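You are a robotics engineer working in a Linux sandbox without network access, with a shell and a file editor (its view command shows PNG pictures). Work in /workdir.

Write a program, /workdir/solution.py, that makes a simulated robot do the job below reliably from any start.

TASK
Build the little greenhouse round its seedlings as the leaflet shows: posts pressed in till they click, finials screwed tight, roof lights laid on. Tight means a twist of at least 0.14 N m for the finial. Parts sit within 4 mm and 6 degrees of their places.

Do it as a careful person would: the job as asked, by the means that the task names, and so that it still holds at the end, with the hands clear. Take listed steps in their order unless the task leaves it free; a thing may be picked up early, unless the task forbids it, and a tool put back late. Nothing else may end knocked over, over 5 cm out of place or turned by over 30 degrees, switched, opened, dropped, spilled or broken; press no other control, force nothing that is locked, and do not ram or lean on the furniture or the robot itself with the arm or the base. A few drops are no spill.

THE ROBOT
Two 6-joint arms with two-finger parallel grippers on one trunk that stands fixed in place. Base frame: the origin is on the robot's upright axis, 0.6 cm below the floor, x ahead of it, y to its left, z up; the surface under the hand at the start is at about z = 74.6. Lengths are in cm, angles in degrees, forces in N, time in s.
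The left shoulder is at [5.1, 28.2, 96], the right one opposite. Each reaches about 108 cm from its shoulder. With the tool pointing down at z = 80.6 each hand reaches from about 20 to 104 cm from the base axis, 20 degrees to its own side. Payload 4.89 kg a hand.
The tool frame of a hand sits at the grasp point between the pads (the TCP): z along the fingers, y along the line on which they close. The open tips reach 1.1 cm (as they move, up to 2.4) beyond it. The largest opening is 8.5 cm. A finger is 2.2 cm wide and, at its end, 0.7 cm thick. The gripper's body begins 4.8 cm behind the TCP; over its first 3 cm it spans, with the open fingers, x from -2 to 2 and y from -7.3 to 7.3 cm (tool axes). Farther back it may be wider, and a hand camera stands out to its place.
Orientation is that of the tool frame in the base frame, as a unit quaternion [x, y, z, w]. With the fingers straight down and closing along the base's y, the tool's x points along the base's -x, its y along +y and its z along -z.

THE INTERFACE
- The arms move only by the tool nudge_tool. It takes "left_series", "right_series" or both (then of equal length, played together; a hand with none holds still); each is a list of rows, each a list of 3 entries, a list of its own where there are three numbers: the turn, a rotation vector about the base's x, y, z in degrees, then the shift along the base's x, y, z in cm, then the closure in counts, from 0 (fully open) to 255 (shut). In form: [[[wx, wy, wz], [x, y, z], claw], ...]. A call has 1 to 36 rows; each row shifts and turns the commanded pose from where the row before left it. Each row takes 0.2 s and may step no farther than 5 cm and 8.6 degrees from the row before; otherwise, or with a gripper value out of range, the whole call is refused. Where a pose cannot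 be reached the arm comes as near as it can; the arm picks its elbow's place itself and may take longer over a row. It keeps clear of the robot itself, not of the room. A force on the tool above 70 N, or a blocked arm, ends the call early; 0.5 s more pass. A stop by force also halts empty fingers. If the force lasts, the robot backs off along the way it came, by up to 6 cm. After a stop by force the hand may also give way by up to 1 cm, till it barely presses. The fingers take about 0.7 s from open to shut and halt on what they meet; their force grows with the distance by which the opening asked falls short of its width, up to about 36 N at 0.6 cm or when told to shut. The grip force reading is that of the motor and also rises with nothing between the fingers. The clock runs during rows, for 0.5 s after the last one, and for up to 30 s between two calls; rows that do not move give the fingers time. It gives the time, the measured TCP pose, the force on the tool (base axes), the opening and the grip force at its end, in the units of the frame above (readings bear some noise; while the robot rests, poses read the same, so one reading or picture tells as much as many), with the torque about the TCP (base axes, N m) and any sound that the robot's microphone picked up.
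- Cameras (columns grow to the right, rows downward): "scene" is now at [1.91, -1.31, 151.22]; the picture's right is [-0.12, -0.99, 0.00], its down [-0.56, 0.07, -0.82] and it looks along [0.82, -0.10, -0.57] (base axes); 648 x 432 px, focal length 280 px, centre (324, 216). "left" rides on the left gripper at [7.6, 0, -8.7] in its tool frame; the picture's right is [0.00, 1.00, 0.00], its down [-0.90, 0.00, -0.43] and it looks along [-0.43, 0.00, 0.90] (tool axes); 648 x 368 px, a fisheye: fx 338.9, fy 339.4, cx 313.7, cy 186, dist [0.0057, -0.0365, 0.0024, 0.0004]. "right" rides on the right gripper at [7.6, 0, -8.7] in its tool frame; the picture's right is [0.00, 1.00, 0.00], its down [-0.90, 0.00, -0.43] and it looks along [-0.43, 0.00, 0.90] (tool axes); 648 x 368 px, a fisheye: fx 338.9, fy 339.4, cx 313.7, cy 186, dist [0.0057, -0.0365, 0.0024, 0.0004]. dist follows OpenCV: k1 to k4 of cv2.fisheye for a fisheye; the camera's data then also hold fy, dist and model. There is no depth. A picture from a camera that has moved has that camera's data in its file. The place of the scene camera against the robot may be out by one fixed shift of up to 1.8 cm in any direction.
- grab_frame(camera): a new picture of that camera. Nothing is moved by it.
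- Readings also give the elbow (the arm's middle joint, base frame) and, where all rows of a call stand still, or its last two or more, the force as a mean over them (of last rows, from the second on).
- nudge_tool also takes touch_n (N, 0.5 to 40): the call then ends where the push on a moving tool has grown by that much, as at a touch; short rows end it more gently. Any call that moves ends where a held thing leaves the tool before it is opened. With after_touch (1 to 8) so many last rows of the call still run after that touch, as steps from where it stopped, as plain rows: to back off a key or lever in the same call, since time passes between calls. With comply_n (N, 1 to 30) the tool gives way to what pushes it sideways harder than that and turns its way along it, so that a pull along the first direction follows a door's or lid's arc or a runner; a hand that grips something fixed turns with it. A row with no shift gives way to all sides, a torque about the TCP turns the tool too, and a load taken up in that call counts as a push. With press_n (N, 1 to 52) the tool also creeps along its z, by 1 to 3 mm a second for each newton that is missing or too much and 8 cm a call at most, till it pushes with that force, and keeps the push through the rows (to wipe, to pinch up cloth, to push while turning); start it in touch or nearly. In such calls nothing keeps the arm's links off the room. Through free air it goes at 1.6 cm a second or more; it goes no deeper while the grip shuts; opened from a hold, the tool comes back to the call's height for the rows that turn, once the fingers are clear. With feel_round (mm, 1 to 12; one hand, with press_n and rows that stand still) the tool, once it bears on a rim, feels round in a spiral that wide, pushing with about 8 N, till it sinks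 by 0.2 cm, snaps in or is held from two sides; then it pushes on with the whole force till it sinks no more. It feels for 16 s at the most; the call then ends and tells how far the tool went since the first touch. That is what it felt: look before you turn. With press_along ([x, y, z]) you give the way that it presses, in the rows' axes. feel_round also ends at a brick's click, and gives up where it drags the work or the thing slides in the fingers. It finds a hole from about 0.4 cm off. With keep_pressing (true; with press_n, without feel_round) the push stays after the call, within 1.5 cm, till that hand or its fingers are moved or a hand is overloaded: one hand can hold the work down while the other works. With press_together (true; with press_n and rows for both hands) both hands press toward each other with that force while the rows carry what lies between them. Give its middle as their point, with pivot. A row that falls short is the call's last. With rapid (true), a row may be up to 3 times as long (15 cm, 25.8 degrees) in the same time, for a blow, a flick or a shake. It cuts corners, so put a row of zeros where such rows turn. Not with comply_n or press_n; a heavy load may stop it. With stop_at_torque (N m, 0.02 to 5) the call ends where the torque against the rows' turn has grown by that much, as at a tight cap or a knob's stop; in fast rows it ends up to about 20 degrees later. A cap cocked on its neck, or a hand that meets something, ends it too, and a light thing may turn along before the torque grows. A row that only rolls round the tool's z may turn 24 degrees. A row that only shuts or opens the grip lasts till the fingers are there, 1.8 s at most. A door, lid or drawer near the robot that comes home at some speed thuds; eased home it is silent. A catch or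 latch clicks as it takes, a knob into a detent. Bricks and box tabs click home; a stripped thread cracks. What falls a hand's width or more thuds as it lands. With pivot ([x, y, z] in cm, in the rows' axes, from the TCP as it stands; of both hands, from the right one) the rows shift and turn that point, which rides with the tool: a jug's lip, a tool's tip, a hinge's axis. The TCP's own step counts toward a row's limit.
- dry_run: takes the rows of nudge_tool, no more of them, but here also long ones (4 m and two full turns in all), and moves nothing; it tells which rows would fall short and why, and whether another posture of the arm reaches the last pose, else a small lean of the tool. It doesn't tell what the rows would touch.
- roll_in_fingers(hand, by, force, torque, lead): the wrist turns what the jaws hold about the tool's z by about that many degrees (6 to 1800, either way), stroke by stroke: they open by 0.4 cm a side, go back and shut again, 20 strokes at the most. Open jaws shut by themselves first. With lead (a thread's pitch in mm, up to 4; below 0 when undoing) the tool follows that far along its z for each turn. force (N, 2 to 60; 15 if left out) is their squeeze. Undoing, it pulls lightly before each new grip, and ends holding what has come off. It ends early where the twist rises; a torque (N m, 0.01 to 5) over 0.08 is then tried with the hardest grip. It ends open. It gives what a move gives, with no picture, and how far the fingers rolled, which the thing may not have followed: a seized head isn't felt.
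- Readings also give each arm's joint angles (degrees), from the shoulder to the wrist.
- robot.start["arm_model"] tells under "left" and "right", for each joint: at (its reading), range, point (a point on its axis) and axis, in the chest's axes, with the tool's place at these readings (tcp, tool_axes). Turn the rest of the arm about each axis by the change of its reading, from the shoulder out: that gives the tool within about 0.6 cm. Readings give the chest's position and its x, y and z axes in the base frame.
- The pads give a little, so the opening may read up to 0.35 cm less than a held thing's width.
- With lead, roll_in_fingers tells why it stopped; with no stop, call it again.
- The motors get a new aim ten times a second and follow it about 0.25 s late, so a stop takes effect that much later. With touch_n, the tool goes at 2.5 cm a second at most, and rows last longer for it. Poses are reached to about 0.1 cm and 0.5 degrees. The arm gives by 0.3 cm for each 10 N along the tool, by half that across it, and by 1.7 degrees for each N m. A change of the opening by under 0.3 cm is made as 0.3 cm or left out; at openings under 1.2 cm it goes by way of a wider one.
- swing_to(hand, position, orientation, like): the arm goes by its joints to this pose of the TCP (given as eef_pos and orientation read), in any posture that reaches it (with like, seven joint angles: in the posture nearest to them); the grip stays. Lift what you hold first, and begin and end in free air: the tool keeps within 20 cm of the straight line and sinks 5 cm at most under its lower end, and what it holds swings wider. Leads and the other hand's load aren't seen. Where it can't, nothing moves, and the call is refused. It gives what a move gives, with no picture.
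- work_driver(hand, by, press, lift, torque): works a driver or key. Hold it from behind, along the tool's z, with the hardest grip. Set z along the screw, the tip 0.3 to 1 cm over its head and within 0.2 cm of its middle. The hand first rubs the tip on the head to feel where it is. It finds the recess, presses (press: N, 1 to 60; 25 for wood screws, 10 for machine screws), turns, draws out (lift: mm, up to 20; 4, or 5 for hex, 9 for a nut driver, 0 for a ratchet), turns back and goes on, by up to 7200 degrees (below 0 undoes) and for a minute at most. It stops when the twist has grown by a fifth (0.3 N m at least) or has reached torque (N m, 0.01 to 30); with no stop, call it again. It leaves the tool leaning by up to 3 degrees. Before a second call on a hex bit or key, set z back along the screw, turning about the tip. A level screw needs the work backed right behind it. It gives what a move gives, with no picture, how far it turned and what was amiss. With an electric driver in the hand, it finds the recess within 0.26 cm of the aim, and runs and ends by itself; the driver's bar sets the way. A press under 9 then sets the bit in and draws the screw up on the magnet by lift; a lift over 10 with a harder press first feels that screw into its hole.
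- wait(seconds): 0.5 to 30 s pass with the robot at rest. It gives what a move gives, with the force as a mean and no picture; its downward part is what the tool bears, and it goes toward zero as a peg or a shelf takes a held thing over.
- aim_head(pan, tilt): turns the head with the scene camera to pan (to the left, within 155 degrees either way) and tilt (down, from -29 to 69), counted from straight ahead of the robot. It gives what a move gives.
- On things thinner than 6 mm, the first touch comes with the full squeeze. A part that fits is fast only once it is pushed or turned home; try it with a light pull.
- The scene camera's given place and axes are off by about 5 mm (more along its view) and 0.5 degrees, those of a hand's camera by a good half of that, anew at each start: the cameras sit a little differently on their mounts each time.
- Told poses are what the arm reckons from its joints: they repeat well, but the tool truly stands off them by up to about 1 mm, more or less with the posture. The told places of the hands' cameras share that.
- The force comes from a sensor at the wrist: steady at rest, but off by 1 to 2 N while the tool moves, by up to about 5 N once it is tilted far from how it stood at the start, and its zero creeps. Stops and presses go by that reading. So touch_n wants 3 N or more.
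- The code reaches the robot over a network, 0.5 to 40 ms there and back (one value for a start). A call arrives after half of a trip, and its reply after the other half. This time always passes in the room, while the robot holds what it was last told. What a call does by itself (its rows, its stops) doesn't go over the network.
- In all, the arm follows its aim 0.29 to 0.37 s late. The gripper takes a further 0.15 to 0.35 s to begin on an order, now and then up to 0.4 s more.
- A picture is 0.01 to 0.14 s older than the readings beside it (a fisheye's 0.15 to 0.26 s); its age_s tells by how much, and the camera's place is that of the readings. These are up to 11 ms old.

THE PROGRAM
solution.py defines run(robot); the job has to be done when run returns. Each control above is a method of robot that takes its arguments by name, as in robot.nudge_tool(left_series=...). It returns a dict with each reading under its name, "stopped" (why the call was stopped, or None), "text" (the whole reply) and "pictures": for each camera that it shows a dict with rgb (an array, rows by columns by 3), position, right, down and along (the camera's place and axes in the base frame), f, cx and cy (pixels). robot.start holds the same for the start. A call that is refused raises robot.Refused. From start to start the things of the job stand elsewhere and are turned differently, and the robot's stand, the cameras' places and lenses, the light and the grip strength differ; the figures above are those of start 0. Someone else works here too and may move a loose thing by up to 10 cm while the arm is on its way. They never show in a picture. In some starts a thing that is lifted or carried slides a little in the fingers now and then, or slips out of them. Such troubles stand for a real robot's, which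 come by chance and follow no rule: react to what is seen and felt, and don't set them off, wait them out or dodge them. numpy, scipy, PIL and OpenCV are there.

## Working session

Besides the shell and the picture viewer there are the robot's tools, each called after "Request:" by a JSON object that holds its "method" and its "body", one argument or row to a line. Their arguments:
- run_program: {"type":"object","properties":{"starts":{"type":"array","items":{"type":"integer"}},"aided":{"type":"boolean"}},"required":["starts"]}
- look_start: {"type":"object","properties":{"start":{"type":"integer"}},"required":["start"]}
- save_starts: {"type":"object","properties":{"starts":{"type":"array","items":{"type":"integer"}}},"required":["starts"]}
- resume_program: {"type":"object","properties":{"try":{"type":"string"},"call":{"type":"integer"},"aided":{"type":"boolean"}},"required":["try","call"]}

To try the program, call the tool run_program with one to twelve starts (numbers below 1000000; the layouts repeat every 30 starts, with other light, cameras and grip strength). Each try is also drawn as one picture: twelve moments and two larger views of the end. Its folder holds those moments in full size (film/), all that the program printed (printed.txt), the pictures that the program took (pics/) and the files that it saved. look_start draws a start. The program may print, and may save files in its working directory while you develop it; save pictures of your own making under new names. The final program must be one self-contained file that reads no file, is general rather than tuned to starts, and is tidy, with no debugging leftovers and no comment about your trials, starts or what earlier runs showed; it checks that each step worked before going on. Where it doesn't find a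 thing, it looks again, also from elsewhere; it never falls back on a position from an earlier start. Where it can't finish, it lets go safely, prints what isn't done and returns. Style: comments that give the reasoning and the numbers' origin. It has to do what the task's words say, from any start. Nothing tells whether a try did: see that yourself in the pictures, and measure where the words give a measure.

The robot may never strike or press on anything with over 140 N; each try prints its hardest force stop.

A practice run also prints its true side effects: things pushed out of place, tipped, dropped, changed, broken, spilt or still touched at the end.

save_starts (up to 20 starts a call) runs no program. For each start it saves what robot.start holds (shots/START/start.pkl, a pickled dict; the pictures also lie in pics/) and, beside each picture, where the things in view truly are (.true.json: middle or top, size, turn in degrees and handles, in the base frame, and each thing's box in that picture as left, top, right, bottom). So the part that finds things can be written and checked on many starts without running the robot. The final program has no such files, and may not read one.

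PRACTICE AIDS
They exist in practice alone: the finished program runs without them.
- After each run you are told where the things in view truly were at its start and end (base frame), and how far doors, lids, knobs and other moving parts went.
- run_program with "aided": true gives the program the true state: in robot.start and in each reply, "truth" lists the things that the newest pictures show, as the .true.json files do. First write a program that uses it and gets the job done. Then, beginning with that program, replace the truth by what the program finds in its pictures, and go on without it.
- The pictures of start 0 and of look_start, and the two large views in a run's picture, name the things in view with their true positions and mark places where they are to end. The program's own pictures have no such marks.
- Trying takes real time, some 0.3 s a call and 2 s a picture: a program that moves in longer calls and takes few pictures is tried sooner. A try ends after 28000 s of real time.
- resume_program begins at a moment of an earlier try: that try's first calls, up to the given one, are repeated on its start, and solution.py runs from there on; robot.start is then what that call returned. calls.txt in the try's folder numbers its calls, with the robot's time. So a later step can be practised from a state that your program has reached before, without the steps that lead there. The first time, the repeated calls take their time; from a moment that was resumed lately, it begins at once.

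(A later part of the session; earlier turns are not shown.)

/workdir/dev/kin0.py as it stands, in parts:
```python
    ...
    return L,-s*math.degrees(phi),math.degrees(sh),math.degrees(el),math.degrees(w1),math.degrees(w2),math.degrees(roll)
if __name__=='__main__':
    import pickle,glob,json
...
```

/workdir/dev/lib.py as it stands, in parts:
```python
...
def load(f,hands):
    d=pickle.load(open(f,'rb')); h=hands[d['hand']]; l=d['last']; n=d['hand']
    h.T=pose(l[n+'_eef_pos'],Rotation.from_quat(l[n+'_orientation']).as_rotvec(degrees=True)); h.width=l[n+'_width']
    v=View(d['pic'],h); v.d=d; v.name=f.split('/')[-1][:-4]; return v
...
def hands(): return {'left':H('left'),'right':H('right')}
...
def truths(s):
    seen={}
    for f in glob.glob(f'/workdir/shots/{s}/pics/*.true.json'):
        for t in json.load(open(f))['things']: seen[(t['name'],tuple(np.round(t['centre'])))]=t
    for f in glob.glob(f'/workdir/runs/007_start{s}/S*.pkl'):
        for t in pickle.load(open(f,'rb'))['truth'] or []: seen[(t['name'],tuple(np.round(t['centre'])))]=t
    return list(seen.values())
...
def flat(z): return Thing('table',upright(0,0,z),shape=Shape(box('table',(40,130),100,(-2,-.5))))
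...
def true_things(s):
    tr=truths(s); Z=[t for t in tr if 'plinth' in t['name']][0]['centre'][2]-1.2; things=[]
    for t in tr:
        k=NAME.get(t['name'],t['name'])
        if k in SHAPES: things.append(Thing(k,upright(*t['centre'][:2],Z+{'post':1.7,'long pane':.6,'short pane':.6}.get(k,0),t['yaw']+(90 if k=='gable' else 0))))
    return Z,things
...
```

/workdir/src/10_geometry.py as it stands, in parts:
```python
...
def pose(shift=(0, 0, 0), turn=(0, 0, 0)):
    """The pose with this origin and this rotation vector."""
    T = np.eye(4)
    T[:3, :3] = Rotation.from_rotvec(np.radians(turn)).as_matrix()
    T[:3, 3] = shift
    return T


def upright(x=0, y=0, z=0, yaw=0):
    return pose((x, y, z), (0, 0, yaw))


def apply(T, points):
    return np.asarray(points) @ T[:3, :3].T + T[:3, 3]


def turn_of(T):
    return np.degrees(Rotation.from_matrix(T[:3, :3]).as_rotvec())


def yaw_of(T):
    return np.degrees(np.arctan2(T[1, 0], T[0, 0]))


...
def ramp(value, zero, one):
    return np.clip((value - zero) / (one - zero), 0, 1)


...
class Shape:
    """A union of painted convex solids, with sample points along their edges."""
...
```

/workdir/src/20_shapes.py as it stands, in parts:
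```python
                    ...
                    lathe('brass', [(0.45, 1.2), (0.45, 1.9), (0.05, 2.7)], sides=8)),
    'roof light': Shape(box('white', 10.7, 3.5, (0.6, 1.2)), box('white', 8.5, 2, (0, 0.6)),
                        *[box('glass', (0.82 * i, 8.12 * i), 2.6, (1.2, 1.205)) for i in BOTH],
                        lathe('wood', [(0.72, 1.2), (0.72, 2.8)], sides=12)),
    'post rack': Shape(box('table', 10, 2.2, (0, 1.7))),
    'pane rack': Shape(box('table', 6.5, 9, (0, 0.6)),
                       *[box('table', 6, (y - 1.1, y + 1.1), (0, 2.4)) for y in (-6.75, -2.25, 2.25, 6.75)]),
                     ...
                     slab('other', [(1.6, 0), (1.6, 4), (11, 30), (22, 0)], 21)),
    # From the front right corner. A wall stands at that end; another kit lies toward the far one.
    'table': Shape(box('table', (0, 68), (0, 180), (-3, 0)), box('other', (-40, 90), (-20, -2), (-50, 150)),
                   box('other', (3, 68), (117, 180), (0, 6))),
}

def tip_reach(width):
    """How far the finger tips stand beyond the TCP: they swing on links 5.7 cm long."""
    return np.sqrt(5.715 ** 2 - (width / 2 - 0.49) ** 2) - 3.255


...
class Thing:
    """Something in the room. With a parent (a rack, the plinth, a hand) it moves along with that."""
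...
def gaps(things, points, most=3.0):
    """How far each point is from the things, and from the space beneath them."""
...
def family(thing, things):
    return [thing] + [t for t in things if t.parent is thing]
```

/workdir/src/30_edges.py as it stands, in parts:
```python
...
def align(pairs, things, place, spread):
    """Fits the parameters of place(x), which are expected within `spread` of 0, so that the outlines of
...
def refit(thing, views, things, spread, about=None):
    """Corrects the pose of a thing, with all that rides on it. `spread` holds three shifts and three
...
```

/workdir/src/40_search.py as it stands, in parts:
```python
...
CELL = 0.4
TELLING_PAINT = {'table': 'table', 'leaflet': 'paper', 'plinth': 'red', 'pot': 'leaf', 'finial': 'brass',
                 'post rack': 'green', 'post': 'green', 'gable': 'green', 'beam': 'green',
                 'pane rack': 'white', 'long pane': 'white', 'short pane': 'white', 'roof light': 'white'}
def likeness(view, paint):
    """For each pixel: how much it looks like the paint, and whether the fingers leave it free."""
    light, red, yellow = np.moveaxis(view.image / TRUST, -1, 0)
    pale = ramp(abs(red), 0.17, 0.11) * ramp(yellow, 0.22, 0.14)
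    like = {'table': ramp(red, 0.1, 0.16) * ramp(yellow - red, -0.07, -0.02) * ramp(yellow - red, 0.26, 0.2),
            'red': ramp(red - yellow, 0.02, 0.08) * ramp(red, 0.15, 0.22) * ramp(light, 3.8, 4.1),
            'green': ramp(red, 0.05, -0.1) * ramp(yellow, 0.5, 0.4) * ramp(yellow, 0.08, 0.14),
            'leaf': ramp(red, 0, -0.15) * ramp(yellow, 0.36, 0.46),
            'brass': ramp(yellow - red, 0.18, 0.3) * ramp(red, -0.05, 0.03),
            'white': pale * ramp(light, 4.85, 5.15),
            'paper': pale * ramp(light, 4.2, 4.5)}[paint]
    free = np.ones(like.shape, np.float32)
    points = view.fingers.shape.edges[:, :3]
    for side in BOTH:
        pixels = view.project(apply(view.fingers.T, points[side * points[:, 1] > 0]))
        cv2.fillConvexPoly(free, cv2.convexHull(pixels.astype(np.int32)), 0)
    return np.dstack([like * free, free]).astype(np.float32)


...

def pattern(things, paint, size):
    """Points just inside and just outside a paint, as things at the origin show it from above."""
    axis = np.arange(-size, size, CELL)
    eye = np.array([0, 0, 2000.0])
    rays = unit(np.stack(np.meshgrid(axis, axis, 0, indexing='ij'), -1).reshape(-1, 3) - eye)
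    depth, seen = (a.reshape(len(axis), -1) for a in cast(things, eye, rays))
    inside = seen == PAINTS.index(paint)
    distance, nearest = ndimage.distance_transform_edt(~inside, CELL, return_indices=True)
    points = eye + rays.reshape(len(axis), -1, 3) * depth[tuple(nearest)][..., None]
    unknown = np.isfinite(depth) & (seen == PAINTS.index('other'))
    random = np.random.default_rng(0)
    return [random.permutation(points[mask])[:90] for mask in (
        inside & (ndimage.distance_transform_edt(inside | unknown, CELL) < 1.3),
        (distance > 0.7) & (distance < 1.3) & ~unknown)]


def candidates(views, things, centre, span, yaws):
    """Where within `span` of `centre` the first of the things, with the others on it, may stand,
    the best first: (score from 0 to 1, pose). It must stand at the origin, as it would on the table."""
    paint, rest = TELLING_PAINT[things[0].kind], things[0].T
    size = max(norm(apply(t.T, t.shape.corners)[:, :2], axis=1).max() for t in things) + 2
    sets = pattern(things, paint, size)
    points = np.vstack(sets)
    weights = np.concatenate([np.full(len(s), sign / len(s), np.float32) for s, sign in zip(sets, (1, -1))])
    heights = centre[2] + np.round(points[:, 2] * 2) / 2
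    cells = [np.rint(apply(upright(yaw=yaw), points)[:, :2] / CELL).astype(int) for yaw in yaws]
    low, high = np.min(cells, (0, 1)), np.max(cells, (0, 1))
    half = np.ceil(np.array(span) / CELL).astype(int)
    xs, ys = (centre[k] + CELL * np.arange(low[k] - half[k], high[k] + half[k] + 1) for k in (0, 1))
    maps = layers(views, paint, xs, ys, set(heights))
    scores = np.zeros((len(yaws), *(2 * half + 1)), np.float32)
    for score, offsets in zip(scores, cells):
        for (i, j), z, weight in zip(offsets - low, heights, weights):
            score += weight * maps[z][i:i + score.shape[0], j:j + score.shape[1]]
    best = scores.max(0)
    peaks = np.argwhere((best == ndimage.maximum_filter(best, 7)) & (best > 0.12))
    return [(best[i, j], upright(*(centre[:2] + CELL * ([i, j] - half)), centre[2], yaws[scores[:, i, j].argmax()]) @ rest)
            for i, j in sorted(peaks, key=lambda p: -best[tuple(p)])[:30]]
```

```bash
cd /workdir && python - <<'E'
s=open('src/20_shapes.py').read()
s=s.replace("""    # From the front right corner. A wall stands at that end; another kit lies toward the far one.
""","""    # Another kit lies on and beyond this mat, with brass parts of its own.
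    'mat': Shape(box('green', 17.2, 13.6, (0, 0.3)), box('other', 15.5, 12, (0, 4))),
    # From the front right corner; a wall stands at that end.
""").replace("box('other', (3, 68), (117, 180), (0, 6))","box('other', (0, 68), (130, 180), (0, 6))")
s=s.replace("""

def tip_reach""","""
RACKS = {'post rack': [('post', upright(x, 0, 1.7)) for x in (-7.5, -2.5, 2.5, 7.5)],
         'pane rack': [('short pane' if y < 0 else 'long pane', upright(0, y, 0.6)) for y in (-6.75, -2.25, 2.25, 6.75)]}


def tip_reach""",1).replace("}\n\nRACKS","}\nRACKS")
open('src/20_shapes.py','w').write(s)
s=open('src/40_search.py').read()
s=s.replace("'post rack': 'green',","'mat': 'green', 'post rack': 'green',")
s=s.replace("ramp(yellow, 0.5, 0.4) * ramp(yellow, 0.08, 0.14)","ramp(yellow, 0.5, 0.4) * ramp(yellow, 0, 0.06)")
s+='''
class Scene:
    """What is known to be on the table."""

    def __init__(self):
        self.table = Thing('table')
        self.things = [self.table]

    @property
    def level(self):
        return self.table.T[2, 3]

    def others(self, *things):
        return [t for t in self.things if t not in things and t.parent not in things]

    def on_table(self, points, margin=0):
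        return (apply(inv(self.table.T), points)[..., :2] > margin).all(-1) & (
            apply(inv(self.table.T), points)[..., 0] < 66 - margin)

    def seek(self, thing, views, centre=None, span=(42, 68)):
        """Looks for a thing round `centre`, or all over the table, and says whether it is found."""
        centre = apply(self.table.T, (33, 64, 0)) if centre is None else np.array([*centre[:2], self.level])
        group, others, before, found = family(thing, self.things), self.others(thing), thing.T, []
        yaws = [0] if thing.kind in ('pot', 'finial') else np.arange(0, 360 if thing.kind == 'pane rack' else 180, 3)
        thing.T = np.eye(4)
        for score, T in candidates(views, group, centre, span, yaws):
            thing.T = T
            foot = apply(T, 0.7 * thing.shape.edges[:, :3] + 0.3 * thing.shape.middle)
            foot[:, 2] = self.level + 0.2
            if len(found) < 5 and self.on_table(T[:3, 3]) and np.mean(gaps(others, foot) < 0) < 0.25:
                fit = refit(thing, views, self.things, (0.3, 0.3, 0.05, 0.01, 0.01, 1.5))
                found.append((score * fit.share, thing.T, score, fit))
        self.log = sorted(found, key=lambda f: -f[0])
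        quality, thing.T = max([(0.15, before)] + [f[:2] for f in found], key=lambda f: f[0])
        return quality > 0.15

    def add(self, kind, views):
        thing = Thing(kind)
        self.things += [thing] + [Thing(part, T, thing) for part, T in RACKS.get(kind, [])]
        if self.seek(thing, views):
            return thing
        self.things = self.others(thing)

'''
open('src/40_search.py','w').write(s)
E
cat > dev/t7.py <<'E'
from lib import *
def build(s,say=True):
    Hs=hands(); V=[load(f,Hs) for f in sorted(glob.glob(f'runs/007_start{s}/S*.pkl'))]
    Z,tt=true_things(s); t0=time.time(); sc=Scene()
    c=candidates([V[0],V[3]],[Thing('table')],np.array([60,-68,74.6]),(20,28),np.arange(-14,15)); sc.table.T=c[0][1]
    pl=Thing('plinth'); pl.T=candidates(V,[pl],apply(sc.table.T,(33,64,0)),(35,45),np.arange(0,180,3))[0][1]; sc.things.append(pl)
    sc.table.T=upright(z=-2)@sc.table.T
    f=refit(pl,V,sc.things,(.4,.4,1,.01,.01,1.5)); T0=pl.T
    def place(x):
        pl.T=T0@upright(*x[:4]); Hs['left'].mount=pose(x[4:7],x[7:10]); Hs['right'].mount=pose(x[10:13],x[13:16])
    f=align([(v,t) for v in V for t in (pl,v.fingers)],sc.things,place,[.3,.3,.3,.5]+[.25,.25,.25,.3,.3,.3]*2)
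    c=candidates(V,[Thing('table')],np.array([*sc.table.T[:2,3],pl.T[2,3]]),(4,4),yaw_of(sc.table.T)+np.arange(-2,2.1,.5)); sc.table.T=tb=c[0][1]
    print('==',s,'table %.2f'%c[0][0],tb[:3,3]-[0,0,Z],yaw_of(tb).round(1),f.change[4:],round(f.share,2))
    for k,at in (('leaflet',(46,64,0)),('mat',(22,128,0))):
        c=candidates(V,[Thing(k)],apply(tb,at),(14,25),yaw_of(tb)+np.arange(-20,21,2)); sc.things.append(Thing(k,c[0][1]))
        print(' ',k,'%.2f'%c[0][0],(inv(tb)@c[0][1])[:2,3].round(0),end='')
    for k in ['beam','pane rack','post rack']+['gable']*2+['roof light']*2+['pot']*5+['finial']*2:
        t=sc.add(k,V)
        def err(T):
            d=[norm(a.T[:2,3]-b.T[:2,3]) for a in tt for b in family(t,sc.things) if a.kind==b.kind]
            return '%.2f'%min(d) if d else '(%.0f,%.0f)'%(*T[:2,3],)
        print(' ',k,err(t.T) if t else 'NONE',' '.join('%.2f*%.2f'%(a[2],a[3].share) for a in sc.log[:2]),end=';')
    print(round(time.time()-t0))
    return sc,V
if __name__=='__main__':
    out={}
    for s in (1,2,4,7,8,10,11,13,16,17):
        sc,V=build(s); out[s]=[(t.kind,t.T,sc.things.index(t.parent) if t.parent else None) for t in sc.things]
    pickle.dump(out,open('dev/scenes.pkl','wb'))
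E
time python dev/t7.py
```

```text
== 1 table 0.45 [ 60.    -37.2    -0.128] 1.5 [-0.349  0.178  0.252 -0.283  0.651 -0.08  -0.102 -0.023 -0.156 -0.087  0.294  0.444] 0.87
  leaflet 0.88 [48. 42.]  mat 0.50 [ 22. 103.]  beam 0.16 0.93*0.67 0.64*0.32;  pane rack 0.05 0.82*0.86 0.64*0.51;  post rack 0.31 0.51*0.57 0.54*0.08;  gable 0.13 0.86*0.86 0.81*0.83;  gable 0.08 0.81*0.83 0.42*0.24;  roof light 0.21 0.86*0.93 0.86*0.91;  roof light 0.13 0.86*0.91 0.45*0.37;  pot 0.20 0.53*0.84 0.53*0.83;  pot 0.26 0.53*0.83 0.47*0.88;  pot 0.18 0.47*0.88 0.44*0.84;  pot 0.38 0.44*0.84;  pot NONE ;  finial (63,24) 0.95*0.75 0.95*0.71;  finial (83,-13) 0.95*0.71 0.56*0.89;10
== 2 table 0.53 [ 54.    -71.6    -0.333] -4.0 [-0.016  0.166 -0.543 -0.056  0.01   0.038  0.149  0.148 -0.238 -0.092 -0.452  0.187] 0.89
  leaflet 0.89 [46. 63.]  mat 0.74 [ 23. 129.]  beam 0.17 0.99*0.70 0.66*0.24;  pane rack 0.03 0.81*0.84 0.61*0.51;  post rack 0.13 0.48*0.63 0.58*0.11;  gable 0.09 0.74*0.80 0.71*0.78;  gable 0.11 0.71*0.79 0.41*0.24;  roof light 0.26 0.86*0.91 0.80*0.90;  roof light 0.23 0.80*0.90 0.33*0.37;  pot 0.33 0.61*0.78 0.57*0.80;  pot 0.28 0.57*0.80 0.54*0.80;  pot 0.33 0.54*0.80 0.50*0.85;  pot 0.19 0.50*0.85 0.51*0.79;  pot 0.44 0.51*0.79;  finial (93,-26) 0.97*0.82 0.94*0.76;  finial (70,2) 0.94*0.76 0.17*0.41;10
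== 4 table 0.42 [ 62.    -45.6    -0.275] 2.5 [-0.07  -0.115 -0.116 -0.41   0.262 -0.062 -0.042  0.079  0.008 -0.154 -0.126 -0.054] 0.85
  leaflet 0.70 [44. 51.]  mat 0.68 [ 22. 106.]  beam 0.23 0.99*0.70 0.66*0.30;  pane rack 0.03 0.71*0.82 0.59*0.60;  post rack 0.01 0.51*0.56 0.55*0.10;  gable 0.05 0.81*0.86 0.79*0.72;  gable 0.02 0.79*0.72 0.37*0.31;  roof light 0.18 0.88*0.91 0.85*0.90;  roof light 0.21 0.85*0.90 0.39*0.38;  pot 0.30 0.53*0.83 0.53*0.81;  pot 0.29 0.53*0.81 0.50*0.81;  pot 0.19 0.50*0.81 0.52*0.76;  pot 0.33 0.52*0.76;  pot NONE ;  finial (68,11) 0.92*0.82 0.96*0.72;  finial (64,-12) 0.96*0.72 0.56*0.30;10
== 7 table 0.50 [ 53.2  -71.2   -0.26] -5.0 [-0.345  0.297 -0.086 -0.165  0.055 -0.036  0.309 -0.228  0.03  -0.322  0.079  0.113] 0.87
  leaflet 0.89 [46. 64.]  mat 0.76 [ 23. 129.]  beam 0.27 0.97*0.65 0.74*0.41;  pane rack 0.16 0.79*0.85 0.61*0.51;  post rack 0.08 0.50*0.59 0.48*0.43;  gable 0.19 0.78*0.91 0.83*0.85;  gable 0.20 0.83*0.85 0.53*0.28;  roof light 0.28 0.84*0.89 0.83*0.89;  roof light 0.34 0.83*0.89 0.36*0.34;  pot 0.39 0.56*0.79 0.50*0.88;  pot 0.33 0.50*0.88 0.58*0.75;  pot 0.46 0.58*0.75 0.49*0.83;  pot 0.33 0.49*0.83 0.44*0.82;  pot 0.42 0.44*0.82;  finial (72,-54) 0.93*0.66 0.88*0.64;  finial (76,-23) 0.88*0.64 0.15*0.14;10
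== 8 table 0.40 [ 64.8   -49.2    -0.367] 5.0 [ 0.088  0.042  0.008 -0.206  0.449  0.159 -0.007  0.061 -0.548 -0.443 -0.115  0.091] 0.85
  leaflet 0.91 [46. 46.]  mat 0.72 [ 22. 111.]  beam 0.24 0.95*0.67 0.68*0.35;  pane rack 0.21 0.74*0.79 0.60*0.51;  post rack 0.38 0.54*0.54 0.48*0.41;  gable 0.15 0.90*0.69 0.72*0.80;  gable 0.45 0.72*0.80 0.43*0.19;  roof light 0.29 0.85*0.89 0.73*0.85;  roof light 0.43 0.73*0.85 0.36*0.45;  pot 0.34 0.54*0.84 0.52*0.79;  pot 0.41 0.52*0.79 0.46*0.80;  pot 0.35 0.46*0.80 0.47*0.78;  pot 0.41 0.47*0.78;  pot NONE ;  finial (71,-28) 0.97*0.83 0.93*0.71;  finial (94,16) 0.93*0.71 0.51*0.39;9
== 10 table 0.52 [ 56.4   -80.4    -0.375] -2.0 [-0.22   0.298  0.126 -0.109  0.235 -0.353  0.143  0.074  0.069  0.036 -0.059 -0.076] 0.87
  leaflet 0.81 [44. 62.]  mat 0.77 [ 23. 130.]  beam 0.22 0.95*0.66 0.69*0.30;  pane rack 0.07 0.71*0.83 0.65*0.83;  post rack 0.08 0.56*0.67 0.48*0.49;  gable 0.06 0.84*0.87 0.64*0.83;  gable 0.14 0.64*0.83 0.39*0.15;  roof light 0.18 0.90*0.90 0.84*0.86;  roof light 0.14 0.84*0.86 0.36*0.33;  pot 0.23 0.57*0.86 0.53*0.75;  pot 0.43 0.53*0.75 0.52*0.74;  pot 0.50 0.52*0.74 0.47*0.80;  pot 0.31 0.47*0.80 0.43*0.85;  pot 0.21 0.43*0.85;  finial (69,25) 0.96*0.82 0.88*0.68;  finial (71,-32) 0.88*0.68;10
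== 11 table 0.46 [ 62.4   -44.4    -0.699] 2.5 [-0.074  0.151  0.145  0.146  0.077  0.313  0.55   0.035  0.129  0.424 -0.055  0.234] 0.77
  leaflet 0.68 [45. 55.]  mat 0.73 [ 23. 110.]  beam 0.18 0.97*0.61 0.72*0.38;  pane rack 0.13 0.64*0.75 0.60*0.75;  post rack 0.10 0.55*0.53 0.43*0.18;  gable 0.17 0.90*0.82 0.71*0.64;  gable 0.16 0.71*0.64 0.44*0.18;  roof light 0.15 0.88*0.80 0.81*0.85;  roof light 0.16 0.81*0.85 0.38*0.30;  pot 0.29 0.58*0.69 0.51*0.78;  pot 0.07 0.51*0.78 0.49*0.78;  pot 0.10 0.49*0.78 0.58*0.63;  pot 0.09 0.58*0.63 0.51*0.71;  pot 0.21 0.51*0.71;  finial (81,46) 0.89*0.69 0.95*0.64;  finial (62,-2) 0.95*0.64 0.38*0.17;10
== 13 table 0.54 [ 51.6   -78.8    -0.484] -5.0 [ 0.034 -0.014 -0.005  0.011  0.512 -0.046  0.145  0.14   0.392  0.071 -0.181  0.019] 0.86
  leaflet 0.86 [46. 64.]  mat 0.78 [ 22. 130.]  beam 0.17 0.93*0.69 0.61*0.24;  pane rack 0.12 0.80*0.83 0.56*0.44;  post rack 0.02 0.52*0.60 0.48*0.47;  gable 0.06 0.75*0.80 0.69*0.76;  gable 0.19 0.69*0.76 0.35*0.16;  roof light 0.25 0.83*0.87 0.86*0.84;  roof light 0.28 0.86*0.84 0.41*0.37;  pot 0.42 0.55*0.66 0.51*0.69;  pot 0.34 0.51*0.69 0.47*0.69;  pot 0.45 0.47*0.69 0.57*0.56;  pot 0.53 0.57*0.56 0.48*0.65;  pot 0.29 0.48*0.65;  finial (61,-58) 0.95*0.77 0.95*0.68;  finial (65,1) 0.95*0.68;10
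== 16 table 0.44 [ 66.4   -50.8    -0.279] 7.5 [-0.252 -0.01   0.556  0.15   0.124 -0.517  0.335  0.215 -0.084  0.044 -0.223  0.011] 0.87
  leaflet 0.84 [45. 61.]  mat 0.70 [ 23. 123.]  beam 0.06 0.94*0.71 0.73*0.29;  pane rack 0.05 0.60*0.85 0.57*0.85;  post rack 0.31 0.60*0.62 0.51*0.44;  gable 0.22 0.86*0.81 0.87*0.74;  gable 0.14 0.87*0.74 0.40*0.25;  roof light 0.22 0.89*0.88 0.77*0.88;  roof light 0.35 0.77*0.88 0.31*0.42;  pot 0.30 0.60*0.75 0.51*0.84;  pot 0.27 0.51*0.84 0.49*0.84;  pot 0.17 0.49*0.84 0.49*0.83;  pot 0.29 0.49*0.83 0.46*0.82;  pot 0.24 0.46*0.82;  finial (58,27) 0.96*0.85 0.96*0.71;  finial (69,-6) 0.96*0.71 0.15*0.69;9
== 17 table 0.43 [ 56.4   -38.8     0.032] -3.0 [-0.074 -0.163  0.064  0.053  0.293 -0.361  0.005  0.062 -0.186 -0.338  0.073 -0.137] 0.87
  leaflet 0.45 [47. 39.]  mat 0.40 [ 25. 142.]  beam 0.20 0.94*0.70 0.67*0.35;  pane rack 0.21 0.63*0.86 0.62*0.86;  post rack 0.16 0.47*0.64 0.51*0.09;  gable 0.25 0.76*0.78 0.66*0.82;  gable 0.23 0.66*0.82 0.59*0.40;  roof light NONE 0.35*0.22 0.30*0.23;  roof light NONE 0.35*0.22 0.30*0.23;  pot 0.35 0.56*0.67;  pot NONE ;  pot NONE ;  pot NONE ;  pot NONE ;  finial (69,-34) 0.95*0.80 0.90*0.75;  finial (61,-16) 0.90*0.75 0.93*0.58;9
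real	1m38.825s
user	2m12.925s
sys	0m1.646s
```

```bash
cd /workdir && python - <<'E'
s=open('src/40_search.py').read()
a=s.index("def pattern("); b=s.index("    eye = ")
s=s[:a]+'''def pattern(things):
    """The paint of things that stand at the origin, and points just inside and just outside it."""
    paint = TELLING_PAINT[things[0].kind]
    size = max(norm(apply(t.T, t.shape.corners)[:, :2], axis=1).max() for t in things) + 2
    axis = np.arange(-size, size, CELL)
'''+s[b:]
s=s.replace("    return [random.permutation(points[mask])[:90] for mask in (","    return paint, [random.permutation(points[mask])[:120] for mask in (")
a=s.index("def candidates("); b=s.index("    points = np.vstack(sets)")
s=s[:a]+'''def candidates(views, paint, sets, centre, span, yaws):
    """Where within `span` of `centre` a pattern shows, the best first: (score from 0 to 1, pose)."""
'''+s[b:]
s=s.replace(".argmax()]) @ rest)",".argmax()]))")
s=s.replace("candidates(views, group, centre, span, yaws)","candidates(views, *pattern(group), centre, span, yaws)")
s=s.replace("TELLING_PAINT = {'table': 'table', ","TELLING_PAINT = {")
s=s.replace('''    def seek(self''','''    def find_table(self, views, level):
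        """By its front edge and its right end."""
        sets = [np.array([(d, y, 0) for y in range(2, 112, 2)] + [(x, d, 0) for x in range(2, 50)]) for d in (0.6, -0.6)]
        found = candidates(views, 'table', sets, np.array([60, -70, level]), (22, 35), np.arange(-15, 15, 0.5))
        if not found or found[0][0] < 0.4:
            return False
        self.table.T = found[0][1]
        return True

    def find_bystanders(self, views):
        for kind, middle in (('leaflet', (46, 64, 0)), ('mat', (24, 128, 0))):
            found = candidates(views, *pattern([Thing(kind)]), apply(self.table.T, middle), (15, 30),
                               yaw_of(self.table.T) + np.arange(-20, 21, 2))
            self.things += [Thing(kind, T) for score, T in found[:1] if score > 0.4]

    def calibrate(self, views):
        """Fits how the cameras sit on their mounts, the table's height and all places together."""
        hands = list(dict.fromkeys(view.hand for view in views))
        loose = [t for t in self.things if not t.parent and t.kind not in ('table', 'leaflet', 'mat')]
        table, starts = self.table.T, [t.T for t in loose]
        mounts = [hand.mount for hand in hands]

        def place(x):
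            self.table.T = upright(z=x[0]) @ table
            threes = iter(x[1:].reshape(-1, 3))
            for hand, mount in zip(hands, mounts):
                hand.mount = mount @ pose(next(threes), next(threes))
            for thing, start, (dx, dy, yaw) in zip(loose, starts, threes):
                thing.T = start @ upright(dx, dy, x[0], yaw)

        pairs = [(view, t) for view in views for t in [view.fingers] + [t for a in loose for t in family(a, self.things)]]
        return align(pairs, self.things, place, [0.4] + [0.25] * 6 * len(hands) + [0.3, 0.3, 1] * len(loose))

    def seek(self''')
open('src/40_search.py','w').write(s)
s=open('dev/t7.py').read()
a=s.index("    c=candidates([V[0]"); b=s.index("    for k in ['beam'")
s=s[:a]+'''    sc.find_table([V[0],V[3]],74.); a=sc.table.T.copy()
    pl=sc.add('plinth',V); q=sc.log[0]
    f=sc.calibrate(V); f=sc.calibrate(V)
    sc.find_table(V,sc.level); sc.find_bystanders(V); tb=sc.table.T
    print('==',s,'table',a[:2,3],tb[:3,3]-[0,0,Z],yaw_of(tb).round(1),'plinth %.2f %.2f'%(q[2],q[3].share),round(f.share,2),[(t.kind,(inv(tb)@t.T)[:2,3].round(0)) for t in sc.things[2:]])
    for k in ['beam','pane rack','post rack']+['gable']*2+['roof light']*2+['pot']*5+['finial']*2:
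        if not sc.add(k,V): print('NONE',k)
    for i in range(2):
        f=sc.calibrate(V); print(' z %.2f'%(sc.level-Z),*[np.r_[h.mount[:3,3],turn_of(h.mount)].round(2) for h in Hs.values()],round(f.share,2))
    print(' ',' '.join('%s %.2f'%(a.kind,min(norm(a.T[:2,3]-b.T[:2,3]) for b in sc.things if b.kind==a.kind)) for a in tt),round(time.time()-t0))
'''+s[s.index("    return sc,V"):]
open('dev/t7.py','w').write(s)
E
time python dev/t7.py
```

```text
== 1 table [ 61.2 -65.2] [ 60.8   -64.4    -0.366] 1.5 plinth 0.77 0.68 0.87 [('leaflet', array([48., 70.])), ('mat', array([ 22., 129.]))]
 z -0.25 [-0.32  0.18  0.23 -0.24  0.57 -0.03] [-0.1   0.03 -0.13  0.01  0.34  0.43] 0.84
 z -0.25 [-0.31  0.19  0.23 -0.22  0.57 -0.03] [-0.1   0.03 -0.13  0.02  0.33  0.43] 0.84
  plinth 0.06 pot 0.17 pot 0.30 pot 0.24 pot 0.12 pot 0.27 long pane 0.05 short pane 0.06 long pane 0.03 short pane 0.04 gable 0.04 roof light 0.09 gable 0.11 roof light 0.11 beam 0.13 post 0.16 14
== 2 table [ 52.4 -68.8] [ 52.4   -70.      1.018] -5.0 plinth 0.63 0.81 0.91 [('leaflet', array([46., 64.])), ('mat', array([ 22., 127.]))]
NONE post rack
 z 0.85 [ 0.03  0.17 -0.57 -0.05 -0.15  0.11] [ 0.15  0.14 -0.25 -0.08 -0.51  0.11] 0.8
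 z 0.86 [ 0.03  0.17 -0.57 -0.05 -0.16  0.1 ] [ 0.16  0.14 -0.25 -0.09 -0.52  0.11] 0.8Traceback (most recent call last):
  File "/workdir/dev/t7.py", line 19, in <module>
    sc,V=build(s); out[s]=[(t.kind,t.T,sc.things.index(t.parent) if t.parent else None) for t in sc.things]
         ~~~~~^^^
  File "/workdir/dev/t7.py", line 14, in build
    print(' ',' '.join('%s %.2f'%(a.kind,min(norm(a.T[:2,3]-b.T[:2,3]) for b in sc.things if b.kind==a.kind)) for a in tt),round(time.time()-t0))
              ~~~~~~~~^^^^^^^^^^^^^^^^^^^^^^^^^^^^^^^^^^^^^^^^^^^^^^^^^^^^^^^^^^^^^^^^^^^^^^^^^^^^^^^^^^^^^^^^^^^^^^^^^^^^
  File "/workdir/dev/t7.py", line 14, in <genexpr>
    print(' ',' '.join('%s %.2f'%(a.kind,min(norm(a.T[:2,3]-b.T[:2,3]) for b in sc.things if b.kind==a.kind)) for a in tt),round(time.time()-t0))
                                         ~~~^^^^^^^^^^^^^^^^^^^^^^^^^^^^^^^^^^^^^^^^^^^^^^^^^^^^^^^^^^^^^^^^
ValueError: min() iterable argument is empty

real	0m28.034s
user	0m37.592s
sys	0m0.583s
```

```bash
cd /workdir && cat > dev/t8.py <<'E'
from lib import *
A=[]
for s in (1,2,4,7,8,10,11,13,16,17):
    Hs=hands(); V=[load(f,Hs) for f in sorted(glob.glob(f'runs/007_start{s}/S*.pkl'))]
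    Z,things=true_things(s); things=[t for t in things if t.kind in sys.argv[1].split(',')]; T0=[t.T for t in things]; F=[v.focal.copy() for v in V]
    def place(x):
        Hs['left'].mount=pose(x[0:3],x[3:6]); Hs['right'].mount=pose(x[6:9],x[9:12])
        for v,f in zip(V,F): v.focal=f*(1+x[13 if v.hand.name=='left' else 14]/100)
        for i,t in enumerate(things): t.T=T0[i]@upright(x[15+3*i],x[16+3*i],x[12],x[17+3*i])
    x0=np.zeros(15+3*len(things))
    for it in range(3):
        f=align([(v,t) for v in V for t in things+[v.fingers]],things+[flat(Z)],lambda x:place(x+x0),[.25]*12+[.3]+[float(sys.argv[2])]*2+[.1,.1,.4]*len(things)); x0=x0+f.change
    print(s,x0[:15].round(2),x0[15:].reshape(-1,3).std(0),round(f.share,2),F[0],F[1]); A.append(x0[:15])
print(np.mean(A,0),np.std(A,0))
E
python dev/t8.py "plinth,roof light,beam,gable" 0.5; python dev/t8.py "plinth,roof light,beam,gable" 0.001 | tail -1;  python dev/t8.py "roof light,long pane,short pane" 0.001 | tail -1
```

```text
1 [-0.35  0.23  0.31 -0.07  0.66 -0.03 -0.1   0.05 -0.08  0.11  0.34  0.44  0.14 -0.55 -0.47] [0.088 0.089 0.45 ] 0.86 [338.9 339.4] [338.9 339.4]
2 [-0.06  0.18 -0.49 -0.05  0.19  0.06  0.09  0.15 -0.27 -0.1  -0.16  0.23 -0.09 -0.44  0.06] [0.086 0.082 0.339] 0.87 [338.9 339.4] [338.9 339.4]
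4 [-0.06 -0.1  -0.1  -0.32  0.23 -0.04 -0.07  0.08 -0.02 -0.13 -0.02 -0.07 -0.12 -0.15 -0.01] [0.078 0.03  0.187] 0.85 [338.9 339.4] [338.9 339.4]
7 [-0.38  0.32 -0.01 -0.04  0.23  0.02  0.26 -0.22  0.04 -0.17  0.35  0.17  0.03 -0.65 -0.24] [0.104 0.048 0.53 ] 0.87 [338.9 339.4] [338.9 339.4]
8 [ 0.07  0.09  0.09 -0.03  0.59  0.35 -0.06  0.1  -0.57 -0.2   0.12  0.03 -0.15 -0.7  -0.18] [0.196 0.04  0.272] 0.84 [338.9 339.4] [338.9 339.4]
10 [-0.26  0.34  0.2   0.07  0.42 -0.3   0.1   0.12  0.08  0.25  0.14 -0.04 -0.16 -0.59 -0.15] [0.05  0.109 0.353] 0.86 [338.9 339.4] [338.9 339.4]
11 [-0.07  0.12  0.2  -0.05  0.01  0.19  0.56  0.07  0.19  0.22  0.14  0.3  -0.15 -0.33 -0.13] [0.062 0.05  0.263] 0.81 [338.9 339.4] [338.9 339.4]
13 [ 0.05 -0.01 -0.    0.06  0.44 -0.15  0.12  0.11  0.42 -0.05 -0.03  0.15 -0.14 -0.06 -0.12] [0.051 0.092 0.207] 0.84 [338.9 339.4] [338.9 339.4]
16 [-0.24  0.01  0.58  0.28  0.05 -0.53  0.35  0.24 -0.06  0.19 -0.27  0.02 -0.11 -0.31 -0.32] [0.116 0.14  0.456] 0.86 [338.9 339.4] [338.9 339.4]
17 [-0.12 -0.13  0.12  0.13  0.55 -0.24 -0.02  0.07 -0.2  -0.21  0.22 -0.15  0.04 -0.46 -0.  ] [0.056 0.082 0.45 ] 0.85 [338.9 339.4] [338.9 339.4]
[-0.141  0.103  0.09  -0.002  0.336 -0.066  0.122  0.076 -0.048 -0.007  0.082  0.108 -0.071 -0.425 -0.157] [0.149 0.155 0.266 0.148 0.215 0.239 0.201 0.113 0.254 0.173 0.191 0.175 0.098 0.201 0.152]
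[-0.109  0.092  0.025 -0.052  0.193 -0.07   0.126  0.068 -0.051 -0.055  0.047  0.101 -0.145 -0.     0.   ] [0.148 0.151 0.272 0.149 0.213 0.242 0.202 0.115 0.249 0.169 0.191 0.176 0.089 0.    0.   ]
[-0.098  0.113  0.024  0.081  0.129 -0.093  0.134  0.078 -0.085  0.012  0.035  0.073 -0.074 -0.     0.   ] [0.151 0.144 0.273 0.178 0.209 0.242 0.19  0.115 0.251 0.175 0.163 0.176 0.069 0.    0.   ]
```

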